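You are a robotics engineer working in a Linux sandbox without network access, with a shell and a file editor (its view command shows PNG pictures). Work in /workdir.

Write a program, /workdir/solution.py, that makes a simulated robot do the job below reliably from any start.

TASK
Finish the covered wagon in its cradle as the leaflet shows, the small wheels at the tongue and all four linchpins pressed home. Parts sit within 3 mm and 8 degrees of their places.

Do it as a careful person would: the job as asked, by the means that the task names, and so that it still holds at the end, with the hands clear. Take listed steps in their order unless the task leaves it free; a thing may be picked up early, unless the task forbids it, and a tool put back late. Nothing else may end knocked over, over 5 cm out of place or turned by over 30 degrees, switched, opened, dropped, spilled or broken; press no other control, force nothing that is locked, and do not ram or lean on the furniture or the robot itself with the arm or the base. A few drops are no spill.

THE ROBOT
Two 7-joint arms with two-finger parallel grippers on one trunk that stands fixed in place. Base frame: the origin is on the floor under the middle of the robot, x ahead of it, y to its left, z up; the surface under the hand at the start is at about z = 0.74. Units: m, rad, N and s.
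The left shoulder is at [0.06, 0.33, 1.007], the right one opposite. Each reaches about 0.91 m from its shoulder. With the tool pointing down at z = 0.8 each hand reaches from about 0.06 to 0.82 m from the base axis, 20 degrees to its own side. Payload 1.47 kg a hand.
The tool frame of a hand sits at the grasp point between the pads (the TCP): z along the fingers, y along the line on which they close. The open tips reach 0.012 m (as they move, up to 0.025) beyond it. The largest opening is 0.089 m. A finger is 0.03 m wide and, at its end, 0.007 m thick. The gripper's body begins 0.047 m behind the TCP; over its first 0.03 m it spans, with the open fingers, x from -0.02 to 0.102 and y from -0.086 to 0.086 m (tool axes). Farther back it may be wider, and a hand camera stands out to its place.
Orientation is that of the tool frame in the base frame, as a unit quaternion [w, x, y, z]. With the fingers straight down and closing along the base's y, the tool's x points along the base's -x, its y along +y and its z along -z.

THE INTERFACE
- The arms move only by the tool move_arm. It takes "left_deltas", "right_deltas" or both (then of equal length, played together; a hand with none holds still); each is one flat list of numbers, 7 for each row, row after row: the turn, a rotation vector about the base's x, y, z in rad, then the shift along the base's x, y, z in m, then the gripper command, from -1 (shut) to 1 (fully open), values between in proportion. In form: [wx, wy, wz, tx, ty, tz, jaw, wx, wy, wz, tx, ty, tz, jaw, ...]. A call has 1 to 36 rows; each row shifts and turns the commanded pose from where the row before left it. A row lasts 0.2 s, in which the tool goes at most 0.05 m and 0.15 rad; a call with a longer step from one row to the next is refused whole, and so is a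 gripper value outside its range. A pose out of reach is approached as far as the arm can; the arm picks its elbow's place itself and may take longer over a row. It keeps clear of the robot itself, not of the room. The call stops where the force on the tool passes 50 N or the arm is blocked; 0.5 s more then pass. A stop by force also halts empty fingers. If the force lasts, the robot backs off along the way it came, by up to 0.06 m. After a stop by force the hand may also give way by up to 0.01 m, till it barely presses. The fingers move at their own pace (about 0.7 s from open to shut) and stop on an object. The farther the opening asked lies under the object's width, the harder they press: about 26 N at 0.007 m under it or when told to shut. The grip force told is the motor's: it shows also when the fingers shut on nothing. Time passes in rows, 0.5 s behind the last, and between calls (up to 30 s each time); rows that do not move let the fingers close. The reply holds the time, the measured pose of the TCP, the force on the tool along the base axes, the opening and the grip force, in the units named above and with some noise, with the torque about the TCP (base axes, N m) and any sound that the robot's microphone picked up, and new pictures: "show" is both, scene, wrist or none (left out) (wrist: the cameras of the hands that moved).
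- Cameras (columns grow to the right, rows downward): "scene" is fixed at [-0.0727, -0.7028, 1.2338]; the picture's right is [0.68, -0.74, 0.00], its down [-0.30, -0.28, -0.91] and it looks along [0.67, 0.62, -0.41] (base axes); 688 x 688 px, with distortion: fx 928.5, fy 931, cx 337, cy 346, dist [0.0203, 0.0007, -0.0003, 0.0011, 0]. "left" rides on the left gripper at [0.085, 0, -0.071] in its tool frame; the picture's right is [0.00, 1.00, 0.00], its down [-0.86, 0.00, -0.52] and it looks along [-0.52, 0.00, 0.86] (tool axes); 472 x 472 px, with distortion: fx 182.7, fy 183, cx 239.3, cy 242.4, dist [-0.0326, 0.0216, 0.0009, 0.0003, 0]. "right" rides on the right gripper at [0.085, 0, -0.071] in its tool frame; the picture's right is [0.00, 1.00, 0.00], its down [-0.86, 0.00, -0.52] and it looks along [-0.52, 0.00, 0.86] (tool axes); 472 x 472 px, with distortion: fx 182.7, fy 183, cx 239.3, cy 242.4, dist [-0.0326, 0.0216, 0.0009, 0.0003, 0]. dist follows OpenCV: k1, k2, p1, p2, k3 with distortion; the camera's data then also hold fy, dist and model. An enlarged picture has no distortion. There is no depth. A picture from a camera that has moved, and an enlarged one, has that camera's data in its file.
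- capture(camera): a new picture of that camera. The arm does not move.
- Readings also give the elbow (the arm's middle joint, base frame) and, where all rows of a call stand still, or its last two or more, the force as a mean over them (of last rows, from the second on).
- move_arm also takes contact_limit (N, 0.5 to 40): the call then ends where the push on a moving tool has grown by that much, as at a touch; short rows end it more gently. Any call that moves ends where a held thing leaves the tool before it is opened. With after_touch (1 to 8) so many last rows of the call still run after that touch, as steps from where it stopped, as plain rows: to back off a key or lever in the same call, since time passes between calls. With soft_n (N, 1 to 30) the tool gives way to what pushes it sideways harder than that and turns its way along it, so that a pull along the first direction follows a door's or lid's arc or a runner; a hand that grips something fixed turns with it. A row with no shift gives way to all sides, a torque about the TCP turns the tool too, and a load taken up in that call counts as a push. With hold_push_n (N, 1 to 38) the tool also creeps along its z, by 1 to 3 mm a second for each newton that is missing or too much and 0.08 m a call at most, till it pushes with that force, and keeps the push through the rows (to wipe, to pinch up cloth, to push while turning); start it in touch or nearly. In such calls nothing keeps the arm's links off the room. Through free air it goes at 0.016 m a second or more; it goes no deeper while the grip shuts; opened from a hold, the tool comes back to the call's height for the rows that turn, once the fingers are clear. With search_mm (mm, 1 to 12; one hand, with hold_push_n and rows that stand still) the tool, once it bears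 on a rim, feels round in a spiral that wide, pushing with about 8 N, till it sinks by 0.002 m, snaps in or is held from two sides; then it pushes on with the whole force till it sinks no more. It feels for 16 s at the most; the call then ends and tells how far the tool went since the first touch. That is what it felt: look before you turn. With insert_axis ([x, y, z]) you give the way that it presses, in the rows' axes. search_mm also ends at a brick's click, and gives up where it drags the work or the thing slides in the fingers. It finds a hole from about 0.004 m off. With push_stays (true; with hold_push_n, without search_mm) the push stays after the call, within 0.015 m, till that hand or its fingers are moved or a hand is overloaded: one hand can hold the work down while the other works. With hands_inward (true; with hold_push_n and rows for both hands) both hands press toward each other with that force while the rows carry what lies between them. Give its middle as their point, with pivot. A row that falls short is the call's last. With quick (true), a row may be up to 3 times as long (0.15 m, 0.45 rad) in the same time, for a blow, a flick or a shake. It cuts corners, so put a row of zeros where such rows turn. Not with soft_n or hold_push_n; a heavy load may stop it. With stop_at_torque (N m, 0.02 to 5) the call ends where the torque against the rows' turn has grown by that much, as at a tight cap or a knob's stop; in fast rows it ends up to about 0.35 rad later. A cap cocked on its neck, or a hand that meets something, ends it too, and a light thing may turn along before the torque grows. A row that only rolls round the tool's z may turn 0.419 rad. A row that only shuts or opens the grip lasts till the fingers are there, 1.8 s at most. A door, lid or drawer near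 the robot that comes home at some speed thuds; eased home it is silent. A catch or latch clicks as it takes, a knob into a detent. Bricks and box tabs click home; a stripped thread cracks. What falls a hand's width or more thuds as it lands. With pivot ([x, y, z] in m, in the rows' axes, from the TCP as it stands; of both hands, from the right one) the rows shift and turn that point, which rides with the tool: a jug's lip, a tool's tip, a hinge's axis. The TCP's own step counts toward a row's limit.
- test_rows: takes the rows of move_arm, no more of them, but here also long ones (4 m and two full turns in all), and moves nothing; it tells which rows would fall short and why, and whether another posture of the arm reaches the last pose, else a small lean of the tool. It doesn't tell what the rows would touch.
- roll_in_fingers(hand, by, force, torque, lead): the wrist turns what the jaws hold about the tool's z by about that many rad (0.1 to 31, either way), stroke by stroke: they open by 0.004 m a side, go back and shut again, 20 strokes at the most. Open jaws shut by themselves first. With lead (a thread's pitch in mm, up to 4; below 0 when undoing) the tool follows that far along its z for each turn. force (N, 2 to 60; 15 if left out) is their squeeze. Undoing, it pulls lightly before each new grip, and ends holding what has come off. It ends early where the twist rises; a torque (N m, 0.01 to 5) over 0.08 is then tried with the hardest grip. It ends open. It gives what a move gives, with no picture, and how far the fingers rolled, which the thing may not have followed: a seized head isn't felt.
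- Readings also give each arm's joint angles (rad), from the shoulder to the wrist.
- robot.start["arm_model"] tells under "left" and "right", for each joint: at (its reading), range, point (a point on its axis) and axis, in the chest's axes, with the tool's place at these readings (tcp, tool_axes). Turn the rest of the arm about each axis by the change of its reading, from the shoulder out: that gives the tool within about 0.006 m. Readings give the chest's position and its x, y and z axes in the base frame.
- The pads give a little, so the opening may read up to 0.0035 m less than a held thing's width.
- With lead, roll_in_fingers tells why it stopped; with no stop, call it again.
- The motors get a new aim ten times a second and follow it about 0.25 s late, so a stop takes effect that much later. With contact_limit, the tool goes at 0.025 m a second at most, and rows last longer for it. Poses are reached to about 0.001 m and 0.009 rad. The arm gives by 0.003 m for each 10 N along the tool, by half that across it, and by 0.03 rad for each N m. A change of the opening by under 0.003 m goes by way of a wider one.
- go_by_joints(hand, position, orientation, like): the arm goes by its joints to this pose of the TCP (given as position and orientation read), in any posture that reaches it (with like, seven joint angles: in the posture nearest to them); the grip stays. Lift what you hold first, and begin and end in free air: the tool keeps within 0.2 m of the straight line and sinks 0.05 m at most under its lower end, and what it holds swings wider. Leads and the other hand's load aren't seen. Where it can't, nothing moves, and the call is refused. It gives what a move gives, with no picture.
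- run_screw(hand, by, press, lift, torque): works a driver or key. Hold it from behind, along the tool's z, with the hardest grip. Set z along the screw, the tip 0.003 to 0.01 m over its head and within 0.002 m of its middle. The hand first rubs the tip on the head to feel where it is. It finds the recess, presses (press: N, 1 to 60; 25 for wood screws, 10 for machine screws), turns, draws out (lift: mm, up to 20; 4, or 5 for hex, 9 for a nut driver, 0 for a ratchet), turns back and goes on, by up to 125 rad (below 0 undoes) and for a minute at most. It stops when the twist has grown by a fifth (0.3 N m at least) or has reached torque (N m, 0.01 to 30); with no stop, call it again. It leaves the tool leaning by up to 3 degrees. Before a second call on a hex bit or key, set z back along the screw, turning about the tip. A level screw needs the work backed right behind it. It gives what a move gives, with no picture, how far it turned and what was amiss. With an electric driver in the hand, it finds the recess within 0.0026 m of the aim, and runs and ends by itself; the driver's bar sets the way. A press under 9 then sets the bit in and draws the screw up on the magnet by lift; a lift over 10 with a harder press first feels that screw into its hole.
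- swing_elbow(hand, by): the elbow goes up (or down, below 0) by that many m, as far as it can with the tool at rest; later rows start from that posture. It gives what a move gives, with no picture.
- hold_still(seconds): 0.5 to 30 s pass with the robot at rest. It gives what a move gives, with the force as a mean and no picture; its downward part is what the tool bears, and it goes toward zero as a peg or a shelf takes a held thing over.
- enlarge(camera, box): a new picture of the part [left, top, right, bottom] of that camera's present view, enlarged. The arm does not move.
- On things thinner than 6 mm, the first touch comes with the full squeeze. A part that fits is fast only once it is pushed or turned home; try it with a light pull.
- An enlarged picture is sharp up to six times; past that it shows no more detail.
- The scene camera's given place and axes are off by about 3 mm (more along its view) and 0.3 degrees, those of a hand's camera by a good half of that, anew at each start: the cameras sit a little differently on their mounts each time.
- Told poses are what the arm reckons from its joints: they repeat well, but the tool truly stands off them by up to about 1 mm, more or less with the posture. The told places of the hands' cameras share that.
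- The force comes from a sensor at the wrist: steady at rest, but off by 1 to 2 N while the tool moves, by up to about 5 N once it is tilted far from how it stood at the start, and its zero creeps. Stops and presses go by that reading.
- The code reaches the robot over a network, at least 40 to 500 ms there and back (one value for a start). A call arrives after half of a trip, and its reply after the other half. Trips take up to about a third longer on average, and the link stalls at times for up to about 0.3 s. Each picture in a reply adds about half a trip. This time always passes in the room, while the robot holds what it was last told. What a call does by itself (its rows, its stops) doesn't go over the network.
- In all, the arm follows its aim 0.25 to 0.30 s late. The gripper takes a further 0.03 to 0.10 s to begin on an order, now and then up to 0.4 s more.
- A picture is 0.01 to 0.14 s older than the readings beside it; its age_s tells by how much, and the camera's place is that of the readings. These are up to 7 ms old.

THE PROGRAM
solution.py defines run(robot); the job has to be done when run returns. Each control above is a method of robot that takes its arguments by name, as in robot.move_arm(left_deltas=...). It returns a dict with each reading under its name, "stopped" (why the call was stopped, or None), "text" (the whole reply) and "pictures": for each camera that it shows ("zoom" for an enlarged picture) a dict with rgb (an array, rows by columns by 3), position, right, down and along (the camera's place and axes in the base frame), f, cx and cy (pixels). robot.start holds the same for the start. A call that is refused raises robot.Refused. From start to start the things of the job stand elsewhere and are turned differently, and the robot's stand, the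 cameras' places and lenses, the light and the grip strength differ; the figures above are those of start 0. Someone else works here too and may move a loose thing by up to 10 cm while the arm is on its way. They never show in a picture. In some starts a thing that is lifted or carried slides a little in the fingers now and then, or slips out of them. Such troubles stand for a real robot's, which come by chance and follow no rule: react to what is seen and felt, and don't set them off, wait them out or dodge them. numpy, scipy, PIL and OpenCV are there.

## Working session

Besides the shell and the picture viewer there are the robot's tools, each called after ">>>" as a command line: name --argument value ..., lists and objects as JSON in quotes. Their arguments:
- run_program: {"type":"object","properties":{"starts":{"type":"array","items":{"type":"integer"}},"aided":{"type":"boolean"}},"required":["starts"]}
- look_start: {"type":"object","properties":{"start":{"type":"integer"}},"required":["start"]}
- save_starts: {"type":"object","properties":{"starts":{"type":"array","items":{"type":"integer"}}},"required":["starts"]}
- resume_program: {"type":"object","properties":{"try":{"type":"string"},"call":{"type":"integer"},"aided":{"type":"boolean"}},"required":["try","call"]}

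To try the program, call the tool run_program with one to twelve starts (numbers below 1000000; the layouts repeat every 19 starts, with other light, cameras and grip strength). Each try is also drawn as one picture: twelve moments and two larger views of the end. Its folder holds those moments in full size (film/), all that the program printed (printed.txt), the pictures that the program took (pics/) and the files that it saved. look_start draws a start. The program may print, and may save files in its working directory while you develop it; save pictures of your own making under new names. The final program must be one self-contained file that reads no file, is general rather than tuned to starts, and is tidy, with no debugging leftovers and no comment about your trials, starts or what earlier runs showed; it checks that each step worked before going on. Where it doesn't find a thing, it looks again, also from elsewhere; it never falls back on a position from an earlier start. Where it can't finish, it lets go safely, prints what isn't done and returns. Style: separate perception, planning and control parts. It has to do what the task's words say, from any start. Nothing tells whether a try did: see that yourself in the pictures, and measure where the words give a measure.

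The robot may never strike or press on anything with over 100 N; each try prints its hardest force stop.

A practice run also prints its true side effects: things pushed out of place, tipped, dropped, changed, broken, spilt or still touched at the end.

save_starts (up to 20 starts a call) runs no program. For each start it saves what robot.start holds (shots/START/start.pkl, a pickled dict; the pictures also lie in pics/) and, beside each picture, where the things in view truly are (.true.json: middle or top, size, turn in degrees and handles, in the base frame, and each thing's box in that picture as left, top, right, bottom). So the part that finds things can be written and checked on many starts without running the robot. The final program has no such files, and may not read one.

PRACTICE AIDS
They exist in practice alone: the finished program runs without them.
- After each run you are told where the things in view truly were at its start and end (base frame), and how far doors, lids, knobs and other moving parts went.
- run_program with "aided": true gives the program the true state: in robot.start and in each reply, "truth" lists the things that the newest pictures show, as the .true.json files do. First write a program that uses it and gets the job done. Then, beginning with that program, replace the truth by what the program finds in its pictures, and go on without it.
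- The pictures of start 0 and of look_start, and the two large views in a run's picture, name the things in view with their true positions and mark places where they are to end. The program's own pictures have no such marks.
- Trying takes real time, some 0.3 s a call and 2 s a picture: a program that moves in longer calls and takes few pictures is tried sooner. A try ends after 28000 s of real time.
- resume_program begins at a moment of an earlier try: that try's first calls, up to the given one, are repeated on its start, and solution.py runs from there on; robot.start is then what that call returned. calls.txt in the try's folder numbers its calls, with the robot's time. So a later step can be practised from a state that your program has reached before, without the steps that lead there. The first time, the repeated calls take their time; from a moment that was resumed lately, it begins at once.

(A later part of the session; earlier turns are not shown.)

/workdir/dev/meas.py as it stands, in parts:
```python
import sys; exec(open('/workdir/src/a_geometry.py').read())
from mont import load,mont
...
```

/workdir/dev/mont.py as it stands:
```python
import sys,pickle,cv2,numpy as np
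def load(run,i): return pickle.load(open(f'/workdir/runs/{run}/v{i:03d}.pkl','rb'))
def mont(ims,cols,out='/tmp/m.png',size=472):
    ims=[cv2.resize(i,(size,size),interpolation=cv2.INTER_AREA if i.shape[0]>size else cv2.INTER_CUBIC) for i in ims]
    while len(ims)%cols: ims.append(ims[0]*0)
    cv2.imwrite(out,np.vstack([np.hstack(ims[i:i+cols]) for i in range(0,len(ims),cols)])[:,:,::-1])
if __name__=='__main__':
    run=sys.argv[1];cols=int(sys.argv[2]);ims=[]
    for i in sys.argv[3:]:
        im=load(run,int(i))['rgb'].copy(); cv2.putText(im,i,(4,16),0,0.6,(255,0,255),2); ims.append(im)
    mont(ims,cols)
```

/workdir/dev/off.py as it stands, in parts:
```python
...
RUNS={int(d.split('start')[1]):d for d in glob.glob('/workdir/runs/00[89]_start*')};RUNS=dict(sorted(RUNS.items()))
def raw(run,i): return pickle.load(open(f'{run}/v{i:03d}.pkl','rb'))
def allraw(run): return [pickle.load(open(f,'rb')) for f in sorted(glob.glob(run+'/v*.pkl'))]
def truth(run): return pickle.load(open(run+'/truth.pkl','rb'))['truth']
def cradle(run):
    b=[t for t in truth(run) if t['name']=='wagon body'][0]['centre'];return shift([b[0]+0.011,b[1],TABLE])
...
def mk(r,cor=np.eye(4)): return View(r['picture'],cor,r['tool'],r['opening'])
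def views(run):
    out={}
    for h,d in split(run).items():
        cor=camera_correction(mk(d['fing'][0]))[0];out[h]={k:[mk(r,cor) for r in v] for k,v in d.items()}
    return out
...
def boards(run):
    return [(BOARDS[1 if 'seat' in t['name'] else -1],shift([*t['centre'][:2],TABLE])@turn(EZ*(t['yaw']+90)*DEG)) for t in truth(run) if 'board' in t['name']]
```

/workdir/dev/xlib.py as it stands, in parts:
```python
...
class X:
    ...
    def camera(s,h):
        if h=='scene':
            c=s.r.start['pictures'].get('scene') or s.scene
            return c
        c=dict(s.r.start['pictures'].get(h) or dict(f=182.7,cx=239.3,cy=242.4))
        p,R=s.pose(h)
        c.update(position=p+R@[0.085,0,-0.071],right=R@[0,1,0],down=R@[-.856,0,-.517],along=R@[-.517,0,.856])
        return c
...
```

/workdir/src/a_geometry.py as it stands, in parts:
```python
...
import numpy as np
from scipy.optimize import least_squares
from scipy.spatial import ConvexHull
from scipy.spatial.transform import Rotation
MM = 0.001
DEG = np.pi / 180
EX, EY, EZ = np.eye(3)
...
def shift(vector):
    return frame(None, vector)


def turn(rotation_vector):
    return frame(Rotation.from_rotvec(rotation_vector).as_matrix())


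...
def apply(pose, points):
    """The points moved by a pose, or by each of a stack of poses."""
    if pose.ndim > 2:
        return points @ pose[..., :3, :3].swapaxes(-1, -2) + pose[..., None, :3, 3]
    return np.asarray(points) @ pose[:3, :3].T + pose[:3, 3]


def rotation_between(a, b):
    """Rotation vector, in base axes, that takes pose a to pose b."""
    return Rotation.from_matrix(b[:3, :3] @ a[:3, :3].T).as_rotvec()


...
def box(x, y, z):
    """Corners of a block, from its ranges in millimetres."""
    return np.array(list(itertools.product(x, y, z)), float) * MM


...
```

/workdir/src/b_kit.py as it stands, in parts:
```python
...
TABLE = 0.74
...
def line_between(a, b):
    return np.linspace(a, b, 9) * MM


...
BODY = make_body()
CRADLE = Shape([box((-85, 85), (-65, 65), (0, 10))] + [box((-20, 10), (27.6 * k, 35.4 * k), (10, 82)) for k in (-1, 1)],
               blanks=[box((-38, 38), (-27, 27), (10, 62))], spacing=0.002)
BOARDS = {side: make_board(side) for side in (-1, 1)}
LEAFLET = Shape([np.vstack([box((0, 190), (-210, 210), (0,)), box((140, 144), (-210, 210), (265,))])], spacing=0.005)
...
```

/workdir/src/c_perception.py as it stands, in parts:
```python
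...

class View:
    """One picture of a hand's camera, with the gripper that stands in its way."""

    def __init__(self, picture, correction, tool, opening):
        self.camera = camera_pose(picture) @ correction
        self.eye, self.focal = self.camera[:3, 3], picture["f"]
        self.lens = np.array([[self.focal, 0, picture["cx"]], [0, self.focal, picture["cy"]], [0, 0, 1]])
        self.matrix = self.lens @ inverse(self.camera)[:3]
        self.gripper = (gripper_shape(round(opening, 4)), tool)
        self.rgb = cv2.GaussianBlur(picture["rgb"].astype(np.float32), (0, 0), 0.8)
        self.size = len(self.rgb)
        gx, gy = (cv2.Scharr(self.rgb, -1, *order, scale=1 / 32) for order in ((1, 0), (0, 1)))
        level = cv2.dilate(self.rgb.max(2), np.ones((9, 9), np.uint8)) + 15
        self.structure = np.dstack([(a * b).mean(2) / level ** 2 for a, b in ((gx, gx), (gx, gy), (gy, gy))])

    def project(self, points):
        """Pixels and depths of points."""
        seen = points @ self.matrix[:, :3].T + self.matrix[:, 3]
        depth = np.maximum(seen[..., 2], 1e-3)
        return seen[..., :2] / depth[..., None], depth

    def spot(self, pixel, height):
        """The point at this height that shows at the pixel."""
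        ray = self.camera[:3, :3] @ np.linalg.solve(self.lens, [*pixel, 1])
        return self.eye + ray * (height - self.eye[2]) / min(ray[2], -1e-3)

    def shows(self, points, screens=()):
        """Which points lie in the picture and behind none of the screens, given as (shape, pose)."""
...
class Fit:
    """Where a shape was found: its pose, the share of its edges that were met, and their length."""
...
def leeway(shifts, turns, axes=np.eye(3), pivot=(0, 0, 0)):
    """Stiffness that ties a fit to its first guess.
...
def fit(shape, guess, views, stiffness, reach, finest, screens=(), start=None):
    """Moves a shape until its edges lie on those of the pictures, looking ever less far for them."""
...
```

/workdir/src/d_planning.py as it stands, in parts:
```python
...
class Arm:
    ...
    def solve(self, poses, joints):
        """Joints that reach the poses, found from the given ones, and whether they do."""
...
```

```bash
cd /workdir; cat src/e_control.py; cat dev/rec.py dev/s1.py dev/off.py dev/show.py
```

```text
# ======================================================================================
# Control
# ======================================================================================

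class Trouble(Exception):
    """A step did not go as planned; it may be tried again."""


class Hand:
    """One arm with its gripper and camera."""

    def __init__(self, robot, name):
        self.robot, self.name = robot, name
        self.side = 1 if name == "left" else -1
        self.arm = Arm(robot.start, name)
        self.lens = {key: robot.start["pictures"][name][key] for key in ("f", "cx", "cy")}
        self.pixels = len(robot.start["pictures"][name]["rgb"])
        self.correction = np.eye(4)
        self.load = None
        self._read(robot.start)
        self.aim, self.opening = self.pose, min(self.width, WIDEST)
        self.mount = inverse(self.pose) @ camera_pose(robot.start["pictures"][name])

    def _read(self, reply):
        w, x, y, z = reply[f"{self.name}_orientation"]
        self.pose = frame(Rotation.from_quat([x, y, z, w]).as_matrix(), reply[f"{self.name}_position"])
        self.joints = np.array(reply[f"{self.name}_joint angles"])
        self.force = np.array(reply[f"{self.name}_force"])
        self.width = reply[f"{self.name}_grip_width"]
        self.stopped, self.text = reply["stopped"], reply["text"]

    def follow(self, *poses, step=0.04, rest=1, **options):
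        """Goes through the poses in straight lines, then rests for some rows. Tells whether it got there."""
        jaw = 2 * self.opening / WIDEST - 1
        rows = []
        for pose in poses:
            turning, shifting = rotation_between(self.aim, pose), (pose - self.aim)[:3, 3]
            count = int(max(np.linalg.norm(shifting) / step, np.linalg.norm(turning) / 0.12) + 0.999)
            rows += [[*(turning / max(count, 1)), *(shifting / max(count, 1)), jaw]] * count
            self.aim = pose
        rows += [[0] * 6 + [jaw]] * rest
        for first in range(0, len(rows), 36):
            flat = [float(value) for row in rows[first:first + 36] for value in row]
            self._read(self.robot.move_arm(**{f"{self.name}_deltas": flat}, **options))
            if self.stopped:
                break
        arrived = not self.stopped and distance(self.aim[:3, 3], self.pose[:3, 3]) < 0.0012
        if not arrived:
            self.aim = self.pose
        return arrived

    def open_to(self, opening):
        self.opening = float(np.clip(opening, 0, WIDEST))
        self.follow()

    def swing_to(self, joints, pose=None):
        """Goes to a posture by the joints."""
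        pose = self.arm.chain(joints[None])[0][0] if pose is None else pose
        x, y, z, w = Rotation.from_matrix(pose[:3, :3]).as_quat().tolist()
        self._read(self.robot.go_by_joints(hand=self.name, position=pose[:3, 3].tolist(),
                                           orientation=[w, x, y, z], like=joints.tolist()))
        self.aim = self.pose
        if self.stopped:
            raise Trouble(f"the {self.name} arm was stopped on its way: {self.stopped}")

    def enlarge(self, centre, half):
        """A view of the square of the camera's picture round this pixel."""
        half = int(np.clip(half, self.pixels / 12, self.pixels / 2))
        u, v = np.clip(centre, half, self.pixels - half).astype(int).tolist()
        reply = self.robot.enlarge(camera=self.name, box=[u - half, v - half, u + half, v + half])
        return View(reply["pictures"]["zoom"], self.correction, self.pose, self.width)

    def photograph(self, points, border=0.01):
        """A view that takes in the points and a border round them."""
        seen = apply(inverse(self.pose @ self.mount), np.atleast_2d(points))
        depth = np.maximum(seen[:, 2:], 0.03)
        pixels = seen[:, :2] / depth * self.lens["f"] + (self.lens["cx"], self.lens["cy"])
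        half = np.ptp(pixels, axis=0).max() / 2 + border / depth.mean() * self.lens["f"]
        return self.enlarge((pixels.min(0) + pixels.max(0)) / 2, half)


# ---- development only: records every view ----
import pickle, time, os
_view_init = View.__init__
_count = [0]
def _recording(self, picture, offset, tool, opening, *a, **k):
    import inspect
    names = [f.function for f in inspect.stack(0)[2:6]]
    self.number = _count[0]
    pickle.dump(dict(picture=picture, offset=np.array(offset), tool=tool, opening=opening, args=a, by=names), open(f"v{_count[0]:03d}.pkl", "wb"))
    _count[0] += 1
    _view_init(self, picture, offset, tool, opening, *a, **k)
View.__init__ = _recording
np.set_printoptions(precision=4, suppress=True, linewidth=170)
def run(robot):
    t0=time.time()
    hands=[Hand(robot,n) for n in('right','left')]
    truth={}
    def note(r):
        for t in r.get('truth') or []:
            if 'centre' in t: truth[(t['name'],tuple(t['centre']))]=t
    note(robot.start)
    for h in hands:
        P=looking((0.45,0.2*h.side,1.08),15*DEG*h.side,10*DEG)[None]
        q,ok=h.arm.solve(P,h.arm.seeds(P,0));h.swing_to(q[0],P[0]);h.follow()
    for h in hands: note(robot.capture(camera=h.name))
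    body=[t for t in truth.values() if t['name']=='wagon body'][0]
    c=np.array([body['centre'][0]+0.011,body['centre'][1],TABLE]);C=shift(c)
    for h in hands:
        h.enlarge((236,236),236);h.photograph(apply(C,BODY.corners),0.03)
    relief=Relief(C,[(BODY,C),(CRADLE,C),(LEAFLET,shift(c+[0.15,0,0]))])
    parks={}
    for h in hands:
        P=looking((0.3,0.33*h.side,1.1),np.pi)[None]
        q,ok=h.arm.solve(P,h.arm.seeds(P,0));h.swing_to(q[0],P[0]);parks[h]=q[0]
    for h,o in(hands,hands[::-1]):
        sp=Space(h.arm,relief,o.arm.links(o.joints[None])[0]);s=h.side
        for k,(x,y,hd) in enumerate(((-0.05,0.24,s*25),(-0.03,0.19,s*90),(-0.03,0.31,-s*90))):
            P=looking((c[0]+x,c[1]+s*y,0.97),hd*DEG)
            q,cost=sp.postures(P[None])
            r=sp.route(h.joints,q[0],outline(WIDEST))

            if not np.isfinite(cost[0]) or not r: continue
            for j in r:h.swing_to(j)
            h.follow()
            for u in(140,338):h.enlarge((u,150),125)
            if k==1:
                for w in(WIDEST,0.04,0.0):
                    h.open_to(w);h.follow()
                    h.photograph(apply(h.pose,np.array([[x,y*(w/2+0.006),fingertip(w)+z] for x in(-.016,.016) for y in(-1,1) for z in(0,-0.02)])),0.004)
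                h.open_to(WIDEST)
                note(robot.capture(camera=h.name))
        for j in sp.route(h.joints,parks[h],outline(WIDEST)):h.swing_to(j)
    pickle.dump(dict(truth=list(truth.values()),start={k:v for k,v in robot.start.items() if k!='pictures'}),open('truth.pkl','wb'))
    print('real',round(time.time()-t0))
import glob,pickle,time,sys,os
for f in sorted(glob.glob('/workdir/src/*.py')): exec(compile(open(f).read(),f,'exec'))
from mont import mont
np.set_printoptions(precision=2,suppress=True,linewidth=190)
RUNS={int(d.split('start')[1]):d for d in glob.glob('/workdir/runs/00[89]_start*')};RUNS=dict(sorted(RUNS.items()))
def raw(run,i): return pickle.load(open(f'{run}/v{i:03d}.pkl','rb'))
def allraw(run): return [pickle.load(open(f,'rb')) for f in sorted(glob.glob(run+'/v*.pkl'))]
def truth(run): return pickle.load(open(run+'/truth.pkl','rb'))['truth']
def cradle(run):
    b=[t for t in truth(run) if t['name']=='wagon body'][0]['centre'];return shift([b[0]+0.011,b[1],TABLE])
def split(run):
    R=allraw(run);n=len(R)
    return dict(right=dict(look=R[0:2],fing=R[n-14:n-11],tiles=R[4:n-14]+R[n-11:n-9]),left=dict(look=R[2:4],fing=R[n-5:n-2],tiles=R[n-9:n-5]+R[n-2:]))
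def draw(view,items,screens=(),gamma=0.7):
    im=(255*(view.rgb/255.)**gamma).astype('u1')
    for sh,T in items:
        e=Edges(sh,T,view,screens,0.001)
        m=e.matches(np.zeros(6),0.0002)[0]
        for p,k in zip(e.pixels,m): cv2.circle(im,(int(p[0]*16),int(p[1]*16)),10,(0,255,0) if k>0.3 else(255,0,255),-1,cv2.LINE_AA,4)
    return im

def mk(r,cor=np.eye(4)): return View(r['picture'],cor,r['tool'],r['opening'])
def views(run):
    out={}
    for h,d in split(run).items():
        cor=camera_correction(mk(d['fing'][0]))[0];out[h]={k:[mk(r,cor) for r in v] for k,v in d.items()}
    return out
NAMES={'small wagon wheel':SMALL_WHEEL,'large wagon wheel':LARGE_WHEEL,'linchpin':PIN,'water barrel':BARREL,'wagon seat':SEAT,'wagon hood':HOOD}
def tpose(t):
    k=NAMES[t['name']];R=turn(EZ*t['yaw']*DEG)
    if 'wheel' in k.name:R=R@turn(EX*np.pi/2)
    return shift(t['centre'])@R@shift(-k.shape.middle)
def boards(run):
    return [(BOARDS[1 if 'seat' in t['name'] else -1],shift([*t['centre'][:2],TABLE])@turn(EZ*(t['yaw']+90)*DEG)) for t in truth(run) if 'board' in t['name']]
import sys,pickle,cv2,numpy as np
from mont import mont
run=sys.argv[1];cols=int(sys.argv[2]);size=int(sys.argv[3]);ims=[]
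for i in sys.argv[4:]:
    im=pickle.load(open(f'/workdir/runs/{run}/v{int(i):03d}.pkl','rb'))['picture']['rgb'].copy(); cv2.putText(im,i,(4,22),0,0.8,(255,0,255),2); ims.append(im)
mont(ims,cols,size=size)
```

```bash
cd /workdir; cat dev/mont.py; cat dev/t_wag.py dev/t_board.py; python3 -c "
import json
for t in json.load(open('shots/8/pics/000_scene.true.json')): print(t)
" 2>/dev/null | cut -c1-330 || ls shots/8 shots/8/pics
```

```text
import sys,pickle,cv2,numpy as np
def load(run,i): return pickle.load(open(f'/workdir/runs/{run}/v{i:03d}.pkl','rb'))
def mont(ims,cols,out='/tmp/m.png',size=472):
    ims=[cv2.resize(i,(size,size),interpolation=cv2.INTER_AREA if i.shape[0]>size else cv2.INTER_CUBIC) for i in ims]
    while len(ims)%cols: ims.append(ims[0]*0)
    cv2.imwrite(out,np.vstack([np.hstack(ims[i:i+cols]) for i in range(0,len(ims),cols)])[:,:,::-1])
if __name__=='__main__':
    run=sys.argv[1];cols=int(sys.argv[2]);ims=[]
    for i in sys.argv[3:]:
        im=load(run,int(i))['rgb'].copy(); cv2.putText(im,i,(4,16),0,0.6,(255,0,255),2); ims.append(im)
    mont(ims,cols)
from dims import *
def body(xf=-80,xr=98,hw=27,zd=68,zu=62,bf=-40,br=52,bw=27,zb=90,iw=22,if_=-35,ir=47,af=-50,ar=45,zf=45,zr=50,ra=6,end=63,yh=53.6,rh=2.2,ow=31,oh=7,pf=-63,pr=82,py=14,rp=2.5,zp=76,t0=-120,tw=4,tz=52.5,c0=-108,c1=-102,cy=22,cz=56.6):
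    s=[box((xf,xr),(-hw,hw),(zu,zd)),box((bf,br),(-bw,-iw),(zd,zb)),box((bf,br),(iw,bw),(zd,zb)),box((bf,if_),(-iw,iw),(zd,zb)),box((ir,br),(-iw,iw),(zd,zb)),box((t0,-50),(-tw,tw),(tz-5,tz)),box((c0,c1),(-cy,cy),(tz,cz))];l=[]
    s+=[lathe([(rp,zd),(rp,zp-.6),(rp-.6,zp)],at=(x,y,0),sides=16) for x in(pf,pr) for y in(-py,py)]
    a=np.arange(17)*np.pi/8;dx,dy=rh*np.cos(a),rh*np.sin(a);dz=np.sqrt(ra**2-dx**2)
    for x,z in((af,zf),(ar,zr)):
        s+=[lathe([(ra-1.3,-end),(ra,1.3-end),(ra,end-1.3),(ra-1.3,end)],1,(x,0,z)),box((x-oh,x+oh),(-ow,ow),(z-6,zu))]
        l+=[(np.c_[x+dx,y+dy,z+dz]*MM,np.c_[dx,0*a,dz]/ra) for y in(-yh,yh)]
    return Shape(s,l,spacing=0.00103)
if __name__=='__main__':
  G=[];R=[];dd=[]
  for s,run in RUNS.items():
    C=cradle(run);sp=split(run)
    for h,d in views(run).items():
        cs=[camera_correction(mk(r)) for r in sp[h]['fing']];v=mk(sp[h]['fing'][0]);tipp=apply(inverse(v.camera)@v.gripper[1],[0,0,0.02])
        dd.append([np.r_[(apply(c[0],tipp)-apply(cs[0][0],tipp))*1000,c[1].support] for c in cs])
        v=d['look'][1];G.append(dict(items=[(v,(),C,[(CRADLE,C)])],stiff=leeway(0.8,0.15),centre=apply(C,[0,0,0.07])))
  print(np.mean(dd,0),np.std(dd,0),sep='\n')
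  D=measure(body,G,sched=(2,1.5,1,.7,.5,.35,.25,.2,.15,.15),prior=0.5)
  O=np.array([np.r_[(apply(g['M'],g['centre'])-g['centre'])*1000,rotation_between(np.eye(4),g['M'])/DEG] for g in G]);print(O[::2].mean(0),O[::2].std(0));print(O[1::2].mean(0),O[1::2].std(0))
from dims import *
def board(side,X=95,Y0=100,Y1=100,T=9,b0=-45,b1=45,by0=2,by1=22,bz=26,s0=-70,s1=-26,l0=17,l1=67,w0=59,w1=81,wz=17,g=4.5,hx=28,hy=12,hr=2.3):
    s=[box((-X,X),(-Y0,Y1),(0,T)),box((b0,b1),(by0,by1),(T,bz))]+[box(x,y,(T,wz)) for x in((s0,s1),(l0,l1)) for y in((w0,70-g),(70+g,w1))]
    return Shape([c*[1,-side,1] for c in s],[ring(hr,(k*hx,-side*hy,bz),EZ) for k in(-1,1)],spacing=0.00203)
G=[];ims=[]
for s,run in list(RUNS.items())[:10]:
    V=views(run)
    for t in truth(run):
        if 'board' in t['name']:
            side=1 if 'seat' in t['name'] else -1;P=shift([*t['centre'][:2],TABLE])@turn(EZ*(t['yaw']+90)*DEG)
            G.append(dict(items=[(v,(side,),P,[]) for v in V['left' if side>0 else 'right']['tiles']],stiff=leeway([.7,.7,.5],[.1,.1,.3]),centre=P[:3,3]))
d=defaults(board);d.update(eval(sys.argv[1]))
D=measure(board,G[:int(sys.argv[2])],dims=d,sched=(3,3,2,2,1.5,1.5,1,.7,.5,.5,.35,.35),prior=3,warm=1)
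mont([draw(v,[(board(*a,**D),g['M']@T)]) for g in G[:1] for v,a,T,_ in g['items']],3,size=472)
time_s
things
```

View /workdir/start0/pics/000_scene.png

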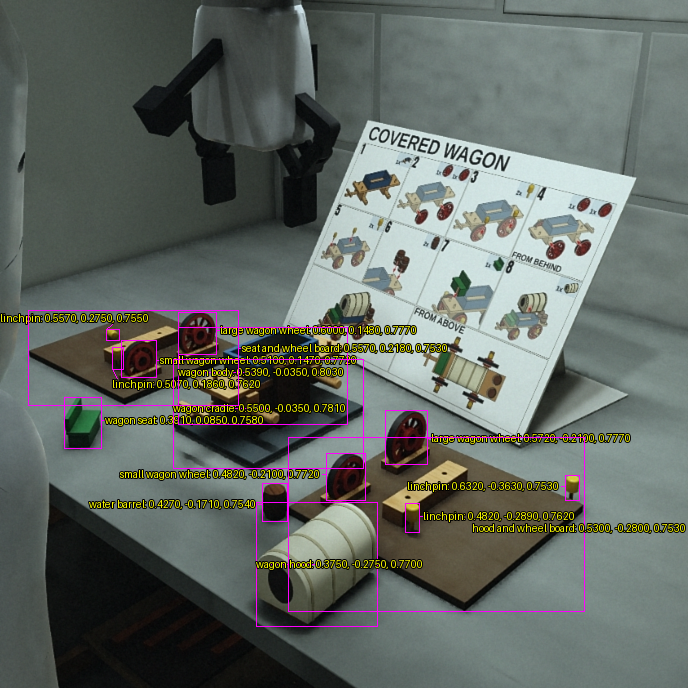

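```bash
cd /workdir/dev; python3 - <<'E'
from off import *
for s in (8,12):
    run=RUNS[s];print(s,cradle(run)[:3,3])
    for t in truth(run): print('  ',{k:v for k,v in t.items() if k!='box'})
print(len(allraw(RUNS[8])), raw(RUNS[8],0)['picture']['rgb'].shape,raw(RUNS[8],4)['picture']['rgb'].shape,raw(RUNS[8],4)['picture']['f'])
E
python3 show.py 008_start8 4 400 0 2 4 5 6 7 11 12 13 14 15 16
```

```text
8 [ 0.65 -0.04  0.74]
   {'name': 'small wagon wheel', 'centre': [0.582, 0.14, 0.772], 'size': [0.045, 0.045, 0.014], 'yaw': 2.0, 'tilt': 90, 'foot_top_z': [0.749, 0.794]}
   {'name': 'large wagon wheel', 'centre': [0.672, 0.14, 0.777], 'size': [0.055, 0.055, 0.014], 'yaw': 179.0, 'tilt': 90, 'foot_top_z': [0.749, 0.804]}
   {'name': 'water barrel', 'centre': [0.55, 0.36, 0.754], 'size': [0.023, 0.023, 0.028], 'yaw': 174.0, 'tilt': 0, 'foot_top_z': [0.74, 0.768]}
   {'name': 'wagon seat', 'centre': [0.472, 0.039, 0.758], 'size': [0.05, 0.025, 0.036], 'yaw': -45.0, 'tilt': 0, 'foot_top_z': [0.74, 0.776]}
   {'name': 'small wagon wheel', 'centre': [0.582, -0.21, 0.772], 'size': [0.045, 0.045, 0.014], 'yaw': 5.0, 'tilt': 90, 'foot_top_z': [0.749, 0.794]}
   {'name': 'large wagon wheel', 'centre': [0.672, -0.21, 0.777], 'size': [0.055, 0.055, 0.014], 'yaw': 179.0, 'tilt': 90, 'foot_top_z': [0.749, 0.804]}
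   {'name': 'water barrel', 'centre': [0.63, -0.156, 0.754], 'size': [0.023, 0.023, 0.028], 'yaw': 169.0, 'tilt': 0, 'foot_top_z': [0.74, 0.768]}
   {'name': 'wagon hood', 'centre': [0.678, -0.392, 0.777], 'size': [0.054, 0.092, 0.06], 'yaw': 136.0, 'tilt': 11, 'foot_top_z': [0.738, 0.816]}
   {'name': 'linchpin', 'centre': [0.532, 0.232, 0.753], 'size': [0.012, 0.012, 0.027], 'yaw': -142.0, 'tilt': 0, 'foot_top_z': [0.74, 0.767]}
   {'name': 'linchpin', 'centre': [0.658, 0.198, 0.765], 'size': [0.012, 0.012, 0.027], 'yaw': -90.0, 'tilt': 0, 'foot_top_z': [0.752, 0.779]}
   {'name': 'linchpin', 'centre': [0.626, -0.311, 0.762], 'size': [0.012, 0.012, 0.027], 'yaw': 12.0, 'tilt': 0, 'foot_top_z': [0.749, 0.776]}
   {'name': 'linchpin', 'centre': [0.767, -0.275, 0.753], 'size': [0.012, 0.012, 0.027], 'yaw': -112.0, 'tilt': 0, 'foot_top_z': [0.74, 0.767]}
   {'name': 'mitre lock knob', 'centre': [0.517, -0.72, 0.927], 'handles': [[0.517, -0.72, 0.942]], 'moves': 'turns', 'axis': [0.0, 0.0, 1.0], 'pivot': [0.517, -0.72, 0.87], 'now': -0.0, 'shut_open': [0.0, 120.0]}
   {'name': 'mitre gauge head', 'centre': [0.517, -0.729, 0.885], 'handles': [[0.457, -0.746, 0.905]], 'moves': 'turns', 'axis': [0.0, 0.0, 1.0], 'pivot': [0.517, -0.72, 0.87], 'now': -0.0, 'shut_open': [0.0, 60.0]}
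   {'name': 'mitre gauge', 'centre': [0.517, -0.78, 0.87], 'size': [0.3, 0.019, 0.019], 'yaw': -90.0, 'tilt': 0, 'foot_top_z': [0.86, 0.879]}
   {'name': 'shortest rough log', 'centre': [0.625, -0.74, 0.877], 'size': [0.107, 0.019, 0.014], 'yaw': -90.0, 'tilt': 0, 'foot_top_z': [0.87, 0.884]}
   {'name': 'seat and wheel board', 'centre': [0.63, 0.21, 0.753], 'size': [0.2, 0.19, 0.026], 'yaw': -90.0, 'tilt': 0, 'foot_top_z': [0.74, 0.766]}
   {'name': 'wagon body', 'centre': [0.639, -0.035, 0.803], 'size': [0.126, 0.218, 0.054], 'yaw': -90.0, 'tilt': 0, 'foot_top_z': [0.776, 0.83]}
   {'name': 'hood and wheel board', 'centre': [0.63, -0.28, 0.753], 'size': [0.2, 0.19, 0.026], 'yaw': -90.0, 'tilt': 0, 'foot_top_z': [0.74, 0.766]}
   {'name': 'wagon cradle', 'centre': [0.65, -0.035, 0.781], 'size': [0.13, 0.17, 0.082], 'yaw': -90.0, 'tilt': 0, 'foot_top_z': [0.74, 0.822]}
   {'name': 'wagon leaflet', 'centre': [0.924, -0.032, 0.873], 'size': [0.42, 0.193, 0.265], 'yaw': -93.0, 'tilt': 0, 'foot_top_z': [0.74, 1.005]}
12 [ 0.6  -0.09  0.74]
   {'name': 'small wagon wheel', 'centre': [0.532, 0.09, 0.772], 'size': [0.045, 0.045, 0.014], 'yaw': 2.0, 'tilt': 90, 'foot_top_z': [0.749, 0.794]}
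   {'name': 'large wagon wheel', 'centre': [0.622, 0.09, 0.777], 'size': [0.055, 0.055, 0.014], 'yaw': 180.0, 'tilt': 90, 'foot_top_z': [0.749, 0.804]}
   {'name': 'water barrel', 'centre': [0.441, 0.222, 0.754], 'size': [0.023, 0.023, 0.028], 'yaw': -9.0, 'tilt': 0, 'foot_top_z': [0.74, 0.768]}
   {'name': 'wagon seat', 'centre': [0.721, 0.083, 0.758], 'size': [0.05, 0.025, 0.036], 'yaw': -135.0, 'tilt': 0, 'foot_top_z': [0.74, 0.776]}
   {'name': 'small wagon wheel', 'centre': [0.532, -0.26, 0.772], 'size': [0.045, 0.045, 0.014], 'yaw': 2.0, 'tilt': 90, 'foot_top_z': [0.749, 0.794]}
   {'name': 'large wagon wheel', 'centre': [0.622, -0.26, 0.777], 'size': [0.055, 0.055, 0.014], 'yaw': 179.0, 'tilt': 90, 'foot_top_z': [0.749, 0.804]}
   {'name': 'water barrel', 'centre': [0.436, -0.21, 0.754], 'size': [0.023, 0.023, 0.028], 'yaw': 146.0, 'tilt': 180, 'foot_top_z': [0.74, 0.768]}
   {'name': 'wagon hood', 'centre': [0.504, -0.469, 0.775], 'size': [0.054, 0.092, 0.06], 'yaw': -14.0, 'tilt': 7, 'foot_top_z': [0.739, 0.81]}
   {'name': 'linchpin', 'centre': [0.509, 0.194, 0.762], 'size': [0.012, 0.012, 0.027], 'yaw': 124.0, 'tilt': 0, 'foot_top_z': [0.749, 0.776]}
   {'name': 'linchpin', 'centre': [0.674, 0.21, 0.762], 'size': [0.012, 0.012, 0.027], 'yaw': 82.0, 'tilt': 0, 'foot_top_z': [0.749, 0.776]}
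   {'name': 'linchpin', 'centre': [0.436, -0.287, 0.753], 'size': [0.012, 0.012, 0.027], 'yaw': -155.0, 'tilt': 0, 'foot_top_z': [0.74, 0.767]}
   {'name': 'linchpin', 'centre': [0.608, -0.318, 0.765], 'size': [0.012, 0.012, 0.027], 'yaw': -90.0, 'tilt': 0, 'foot_top_z': [0.752, 0.779]}
   {'name': 'wagon body', 'centre': [0.589, -0.085, 0.803], 'size': [0.126, 0.218, 0.054], 'yaw': -90.0, 'tilt': 0, 'foot_top_z': [0.776, 0.83]}
   {'name': 'seat and wheel board', 'centre': [0.58, 0.16, 0.753], 'size': [0.2, 0.19, 0.026], 'yaw': -90.0, 'tilt': 0, 'foot_top_z': [0.74, 0.766]}
   {'name': 'wagon cradle', 'centre': [0.6, -0.085, 0.781], 'size': [0.13, 0.17, 0.082], 'yaw': -90.0, 'tilt': 0, 'foot_top_z': [0.74, 0.822]}
   {'name': 'hood and wheel board', 'centre': [0.58, -0.33, 0.753], 'size': [0.2, 0.19, 0.026], 'yaw': -90.0, 'tilt': 0, 'foot_top_z': [0.74, 0.766]}
   {'name': 'wagon leaflet', 'centre': [0.885, -0.172, 0.873], 'size': [0.42, 0.193, 0.265], 'yaw': -95.0, 'tilt': 0, 'foot_top_z': [0.74, 1.005]}
22 (472, 472, 3) (472, 472, 3) 356.8
```

View /tmp/m.png

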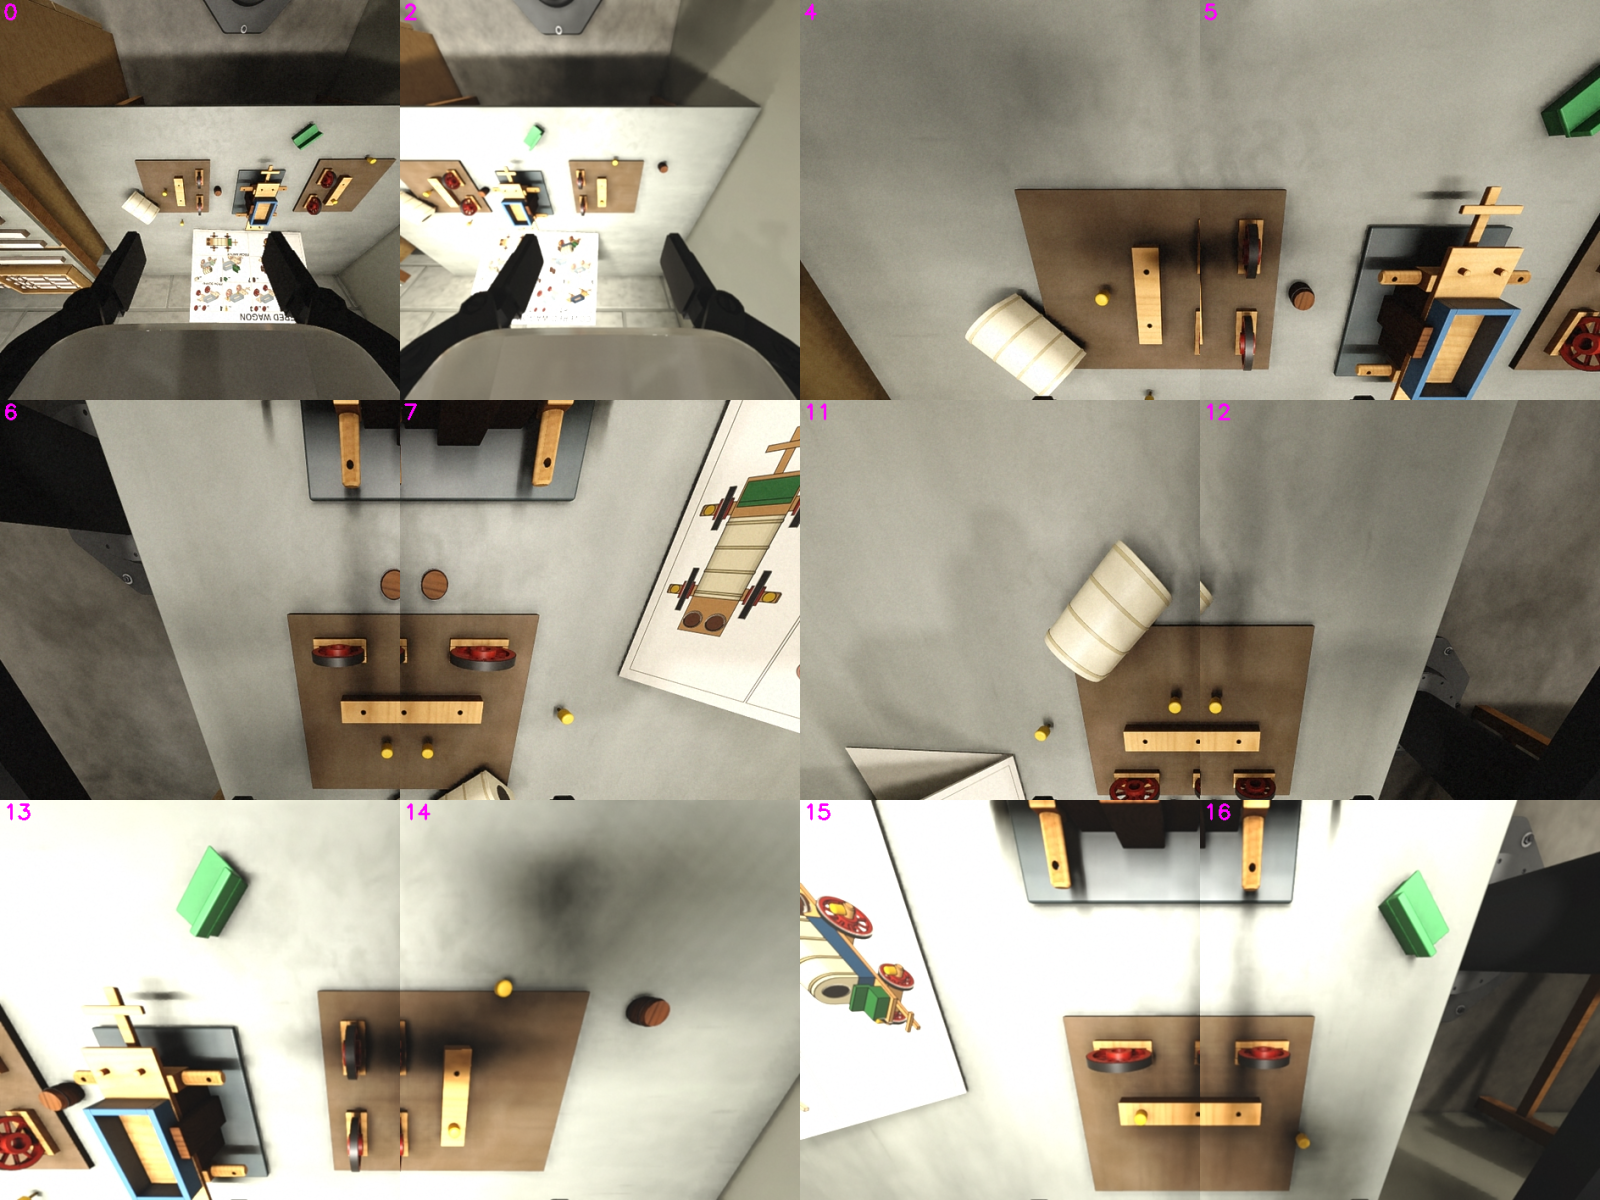

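```bash
cd /workdir; python3 - <<'E'
import re
p='src/c_perception.py';s=open(p).read()
s=s.replace('''class View:
    """One picture of a hand's camera, with the gripper that stands in its way."""

    def __init__(self, picture, correction, tool, opening):
''','''def ramp(value, low, high):
    return np.clip((value - low) / (high - low), 0, 1)


def paint_maps(rgb, white):
    """How much each pixel looks like each paint: 1 if it surely does, 0.5 if it may be that paint in shade."""
    light = np.log(np.minimum(rgb / white, 255 / white.max()) + 6).astype(np.float32)
    a, b, level = light[..., 0] - light[..., 1], light[..., 1] - light[..., 2], light.max(2)
    shade = 0.5 * ramp(level - np.percentile(level, 85), -1.1, -1.6)
    red = ramp(a - 1.5 * b, 0.2, 0.45)
    return {"red": np.maximum(red, shade),
            "yellow": ramp(b - a, 0.3, 0.5) * ramp(b, 0.45, 0.7) * ramp(a, -0.15, -0.05),
            "green": np.maximum(ramp(a, -0.08, -0.18) * ramp(b, -0.03, 0.07), 0.6 * shade),
            "blue": ramp(a + b, -0.25, -0.5) * ramp(b, -0.05, -0.15),
            "brown": np.maximum(ramp(a, 0.27, 0.4) * ramp(a - b, -0.03, 0.05) * (1 - red), shade),
            "tan": ramp(a + b, 0.15, 0.3) * ramp(a, 0.05, 0.12),
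            "cream": ramp(a + 2 * b, 0.06, 0.2) * ramp(a, 0.2, 0.13) * ramp(a, -0.1, -0.03) * ramp(b, 0.5, 0.35)
            * ramp(shade, 0.3, 0)}


class View:
    """One picture of a hand's camera, with the gripper that stands in its way."""

    def __init__(self, picture, correction, tool, opening, white):
''')
s=s.replace('''        self.size = len(self.rgb)
''','''        self.size, self.white = len(self.rgb), white
''')
s=s.replace('''    def project(self, points):
''','''    @functools.cached_property
    def paints(self):
        return paint_maps(self.rgb, self.white)

    def project(self, points):
''')
s=s.replace('''    def spot(self, pixel, height):
        """The point at this height that shows at the pixel."""
        ray = self.camera[:3, :3] @ np.linalg.solve(self.lens, [*pixel, 1])
        return self.eye + ray * (height - self.eye[2]) / min(ray[2], -1e-3)

''','''    def sample(self, image, points, outside):
        """The values of a map of this view where the rows of points show."""
        pixels = self.project(np.atleast_2d(points))[0].astype(np.float32)
        pixels = pixels if pixels.ndim > 2 else pixels[None]
        return cv2.remap(image, pixels, None, cv2.INTER_LINEAR, borderValue=outside)

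    def uncovered(self, screens):
        """A map that is 1 where neither the gripper nor a screen covers the picture."""
        free = np.ones((self.size, self.size), np.float32)
        for shape, pose in (self.gripper, *screens):
            for corners in shape.solids:
                pixels, depth = self.project(apply(pose, corners))
                if (depth > 0.01).sum() > 2:
                    hull = cv2.convexHull(pixels[depth > 0.01].clip(-9999, 9999).astype(np.int32))
                    cv2.fillConvexPoly(free, hull, 0)
        return cv2.erode(free, np.ones((7, 7), np.uint8))

''')
s+='''

def white_of(view):
    """The colour cast of a camera, from the grey bench ahead of its hand."""
    x, y = view.gripper[1][:2, 3]
    spots = np.array(list(itertools.product(x + np.linspace(0, 0.2, 40), y + np.linspace(-0.2, 0.3, 80), [TABLE])))
    rgb = view.sample(view.rgb, spots, 0)[0]
    rgb = rgb[(rgb.min(1) > 50) & (rgb.max(1) < 248) & (rgb.max(1) < 1.45 * rgb.min(1))]
    return np.median(rgb / rgb.mean(1, keepdims=True), axis=0) if len(rgb) > 20 else np.ones(3)


class Search:
    """Looks for things of one paint in several views: first for the paint itself, then for their edges."""

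    CELL = 0.004

    def __init__(self, paint, views, screens=(), covers=()):
        """Screens may stand before what is sought; whatever shows on covers is not looked at."""
        self.views, self.screens = views, list(screens)
        self.free = [view.uncovered(covers) for view in views]
        self.maps = [np.where(free > 0, view.paints[paint], np.float32(0.4)) for view, free in zip(views, self.free)]

    def spots(self, low, high, radius, count):
        """The points of a region round which the views agree on most paint, the best first."""
        columns, rows = (np.subtract(high, low)[:2] / self.CELL).astype(int)
        heights = np.arange(low[2], high[2], 1.5 * self.CELL)
        votes, seen = np.zeros((2, len(heights), rows, columns), np.float32)
        for view, free, paint in zip(self.views, self.free, self.maps):
            layers = cv2.blur(np.dstack([ramp(paint, 0.5, 1), free]), (3, 3))
            for k, height in enumerate(heights):
                plane = np.array([[self.CELL, 0, low[0]], [0, self.CELL, low[1]], [0, 0, height], [0, 0, 1]])
                flat = cv2.warpPerspective(layers, view.matrix @ plane, (columns, rows),
                                           flags=cv2.INTER_LINEAR | cv2.WARP_INVERSE_MAP)
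                votes[k] += flat[..., 0]
                seen[k] += flat[..., 1]
        votes = gaussian_filter(votes / (seen + 1), np.array([1 / 1.5, 1, 1]) * radius / 4 / self.CELL)
        best, y, x = votes.max(0), *np.mgrid[:rows, :columns]
        spots = []
        while len(spots) < count and best.max() > 0.02:
            j, i = np.unravel_index(best.argmax(), best.shape)
            spots.append(np.array([low[0] + i * self.CELL, low[1] + j * self.CELL, heights[votes[:, j, i].argmax()]]))
            best[np.hypot(x - i, y - j) * self.CELL < radius + self.CELL] = 0
        return spots

    def near(self, spot):
        """The views that show the spot, with their maps."""
        return [(view, paint) for view, free, paint in zip(self.views, self.free, self.maps)
                if view.sample(free, spot, 0).item() > 0.5]

    @staticmethod
    def coverage(points, poses, near):
        """The share of the points that show the paint, for each pose."""
        placed = apply(poses, points)
        return np.mean([view.sample(paint, placed, 0.4).mean(1) for view, paint in near], axis=0)

    def slide(self, points, poses, near, step, level=False):
        """The poses shifted to where the points show most paint, and their coverage."""
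        moves = np.array(list(itertools.product((0, -1, 1), (0, -1, 1), (0,) if level else (0, -1, 1))))
        for size in step * np.array([1, 1, 0.6, 0.35, 0.2]):
            tried = np.repeat(poses[:, None], len(moves), 1)
            tried[..., :3, 3] += size * moves
            scores = self.coverage(points, tried.reshape(-1, 4, 4), near).reshape(len(poses), -1)
            poses = tried[np.arange(len(poses)), scores.argmax(1)]
        return poses, scores.max(1)


def find_standing(shape, painted, search, region, radius, headings):
    """Fit of a thing that stands upright on the bench, from the points of it that show the paint sought."""
    middle = painted.mean(0)
    low, high = (np.r_[corner, TABLE + middle[2] + k * MM] for k, corner in enumerate(region))
    fits = []
    for spot in search.spots(low, high, radius, 2):
        poses = np.array([shift(spot) @ turn(heading * EZ) @ shift(-middle) for heading in headings])
        poses, scores = search.slide(painted, poses, list(zip(search.views, search.maps)), radius / 4, level=True)
        fits += [fit(shape, pose, search.views, leeway((8, 8, 0.7), (0.2, 0.2, 5)), 0.005, 0.0005, search.screens)
                 for pose in poses[np.argsort(-scores)[:3]]]
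    return max(fits, key=lambda found: found.support * found.length, default=Fit(None, 0, 0))


def find_wagon(views):
    return find_standing(BODY, BOX_RIM, Search("blue", views), ((0.3, -0.3), (0.85, 0.3)), 0.06,
                         np.arange(-24, 25, 4) * DEG)


def find_board(side, cradle, views):
    search = Search("tan", views, covers=[(BODY, cradle), (CRADLE, cradle)])
    region = cradle[:2, 3] + np.sort([(-0.15, side * 0.15), (0.1, side * 0.42)], axis=0)
    return find_standing(BOARDS[side], BOARD_FACE, search, region, 0.14, np.arange(-30, 31, 3) * DEG)


def find_leaflet(cradle, views):
    guesses = [cradle @ shift((x, y, 0)) @ turn(heading * DEG * EZ)
               for x in np.arange(0.14, 0.29, 0.025) for y in np.arange(-0.12, 0.07, 0.045) for heading in (-9, 0)]
    fits = [fit(LEAFLET, guess, views, leeway((20, 20, 1), (0.3, 0.3, 6)), 0.012, 0.003) for guess in guesses]
    return max(fits, key=lambda found: found.support * found.length)
'''
open(p,'w').write(s)
p='src/a_geometry.py';s=open(p).read()
s=s.replace('from scipy.optimize import least_squares\n','from scipy.ndimage import gaussian_filter\n')
open(p,'w').write(s)
p='src/b_kit.py';s=open(p).read()
s=s.replace('''BOARDS = {side''','''BOX_RIM = np.vstack([line_between((-37.5, 24.4 * k, 89), (49.4, 24.4 * k, 89)) for k in (-1, 1)]
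                    + [line_between((x, -24.4, 89), (x, 24.4, 89)) for x in (-37.5, 49.4)])
BOARD_FACE = box(np.linspace(-93, 93, 13), np.linspace(-98, 98, 13), (9,))
BOARDS = {side''')
open(p,'w').write(s)
p='dev/off.py';s=open(p).read()
s=s.replace("def mk(r,cor=np.eye(4)): return View(r['picture'],cor,r['tool'],r['opening'])","def mk(r,cor=np.eye(4),white=np.ones(3)): return View(r['picture'],cor,r['tool'],r['opening'],white)")
s=s.replace("out[h]={k:[mk(r,cor) for r in v]","w=white_of(mk(d['look'][0]));out[h]={k:[mk(r,cor,w) for r in v]")
open(p,'w').write(s)
E
cd dev; cat > t_scen.py <<'E'
from off import *
def err(P,T): return np.r_[(P-T)[:3,3]*1000,rotation_between(T,P)[2]/DEG].round(1)
for s,run in RUNS.items():
    if len(sys.argv)>1 and str(s) not in sys.argv[1:]: continue
    V=views(run);C=cradle(run);t0=time.time()
    looks=[V[h]['look'][0] for h in V]
    w=find_wagon(looks);t1=time.time()
    o=[s,'wag',err(w.pose,C),round(w.support,2)]
    for sh,T in boards(run):
        side=1 if sh is BOARDS[1] else -1;h='left' if side>0 else 'right'
        b=find_board(side,C,V[h]['tiles']);o+=['b',err(b.pose,T),round(b.support,2)]
    t2=time.time()
    t=[t for t in truth(run) if 'leaflet' in t['name']][0];T=shift([*t['centre'][:2],TABLE])@turn(EZ*(t['yaw']+90)*DEG)@shift([-0.0965,0,0])
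    l=find_leaflet(C,looks);o+=['L',err(l.pose,T),round(l.support,2),np.diff([t0,t1,t2,time.time()]).round(0)]
    print(*o)
E
python3 t_scen.py
```

```text
0 wag [ 0.  -1.8 -1.6  0. ] 0.44 b [-0.1 -1.2 -1.2  0.2] 0.66 b [-1.  -1.1 -0.6 -0.2] 0.63 L [ 0.5 -1.6  3.2 -0.3] 0.84 [1. 1. 1.]
1 wag [ 0.6 -2.3 -2.2 -0.2] 0.4 b [-0.3 -0.4 -0.8 -0.5] 0.75 b [ 0.9 -1.4 -2.4 -0.1] 0.53 L [ 2.1 -1.4  2.4 -0.7] 0.8 [1. 1. 1.]
3 wag [ 0.8 -2.4 -2.3 -0.3] 0.46 b [-0.1  0.   1.4  0.5] 0.64 b [-1.5 -1.1 -1.  -0.3] 0.65 L [ 0.9 -4.6  2.6  0.4] 0.78 [1. 1. 1.]
4 wag [-0.3 -2.1 -0.4 -0.2] 0.53 b [-0.5 -0.7  0.4  0. ] 0.72 b [-0.4 -1.4 -1.5  0.1] 0.64 L [ 0.  -2.2  4.3  0.1] 0.82 [1. 1. 1.]
5 wag [ 0.4 -2.1 -0.1 -0.1] 0.52 b [ 0.1 -1.  -0.2 -0. ] 0.62 b [ 0.7 -1.   0.2 -0.1] 0.62 L [ 0.9 -1.6  4.4  0.2] 0.83 [1. 1. 1.]
6 wag [-0.2 -1.6 -1.3 -0.1] 0.48 b [-0.4  0.3 -0.6 -0.3] 0.72 b [-1.  -1.1 -1.3 -0.2] 0.72 L [ 1.9 -1.1  3.2 -0.5] 0.81 [1. 1. 1.]
7 wag [ 3.  -1.4 -2.2 -0.1] 0.39 b [ 0.1  0.6 -0.1  0. ] 0.73 b [ 0.8 -0.1  1.6  0.4] 0.49 L [ 4.4 -0.7  3.1 -0.3] 0.79 [1. 1. 1.]
8 wag [ 2.9 -1.2 -1.8  0. ] 0.34 b [ 0.6  0.1  0.3 -0.1] 0.64 b [1.4 0.3 1.3 0.1] 0.47 L [ 5.2 -2.5  2.8  1.3] 0.5 [1. 1. 1.]
9 wag [ 0.6  0.3 -1.   0. ] 0.49 b [ 0.5  0.4 -1.1 -0.2] 0.66 b [ 0.5  0.6  1.8 -0.1] 0.54 L [ 0.7  0.5  3.8 -0. ] 0.81 [1. 1. 1.]
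10 wag [-0.6  0.5  0.4 -0.1] 0.42 b [-0.3  0.5 -0.   0. ] 0.71 b [-1.   0.9  0.  -0.4] 0.7 L [-0.7  0.   4.4 -0.1] 0.77 [1. 1. 1.]
11 wag [ 1.  -2.   0.1 -0.1] 0.41 b [ 0.2  0.   0.2 -0. ] 0.78 b [-0.6 -1.4 -2.6  0.2] 0.56 L [-0.2 -1.9  4.5  0.3] 0.7 [1. 1. 1.]
12 wag [-1.8 -1.4  0.2 -0.3] 0.36 b [-0.4 -0.6 -1.2 -0.1] 0.64 b [-1.3 -0.7 -2.3 -0. ] 0.57 L [ 0.7 -0.7  1.9  0.2] 0.8 [1. 1. 1.]
13 wag [ 0.1 -0.5 -1.9 -0.2] 0.4 b [ 0.2  0.9 -0.4 -0.1] 0.64 b [-2.2 -0.7 -0.4  0.1] 0.51 L [-1.6  1.   2.6 -0.3] 0.77 [1. 1. 1.]
16 wag [-0.6 -1.  -2.1 -0.3] 0.43 b [-1.4 -0.2 -0.7 -0.1] 0.68 b [-0.8 -0.2 -2.4 -0.3] 0.55 L [-0.6 -0.2  1.9 -0.8] 0.79 [1. 1. 1.]
17 wag [ 1.7 -1.2 -2.7  0.1] 0.46 b [-0.2 -1.2 -0.2  0.5] 0.59 b [ 0.1  0.3 -0.3  0.2] 0.73 L [ 3.2 -2.2  2.3  0.5] 0.8 [1. 1. 1.]
```

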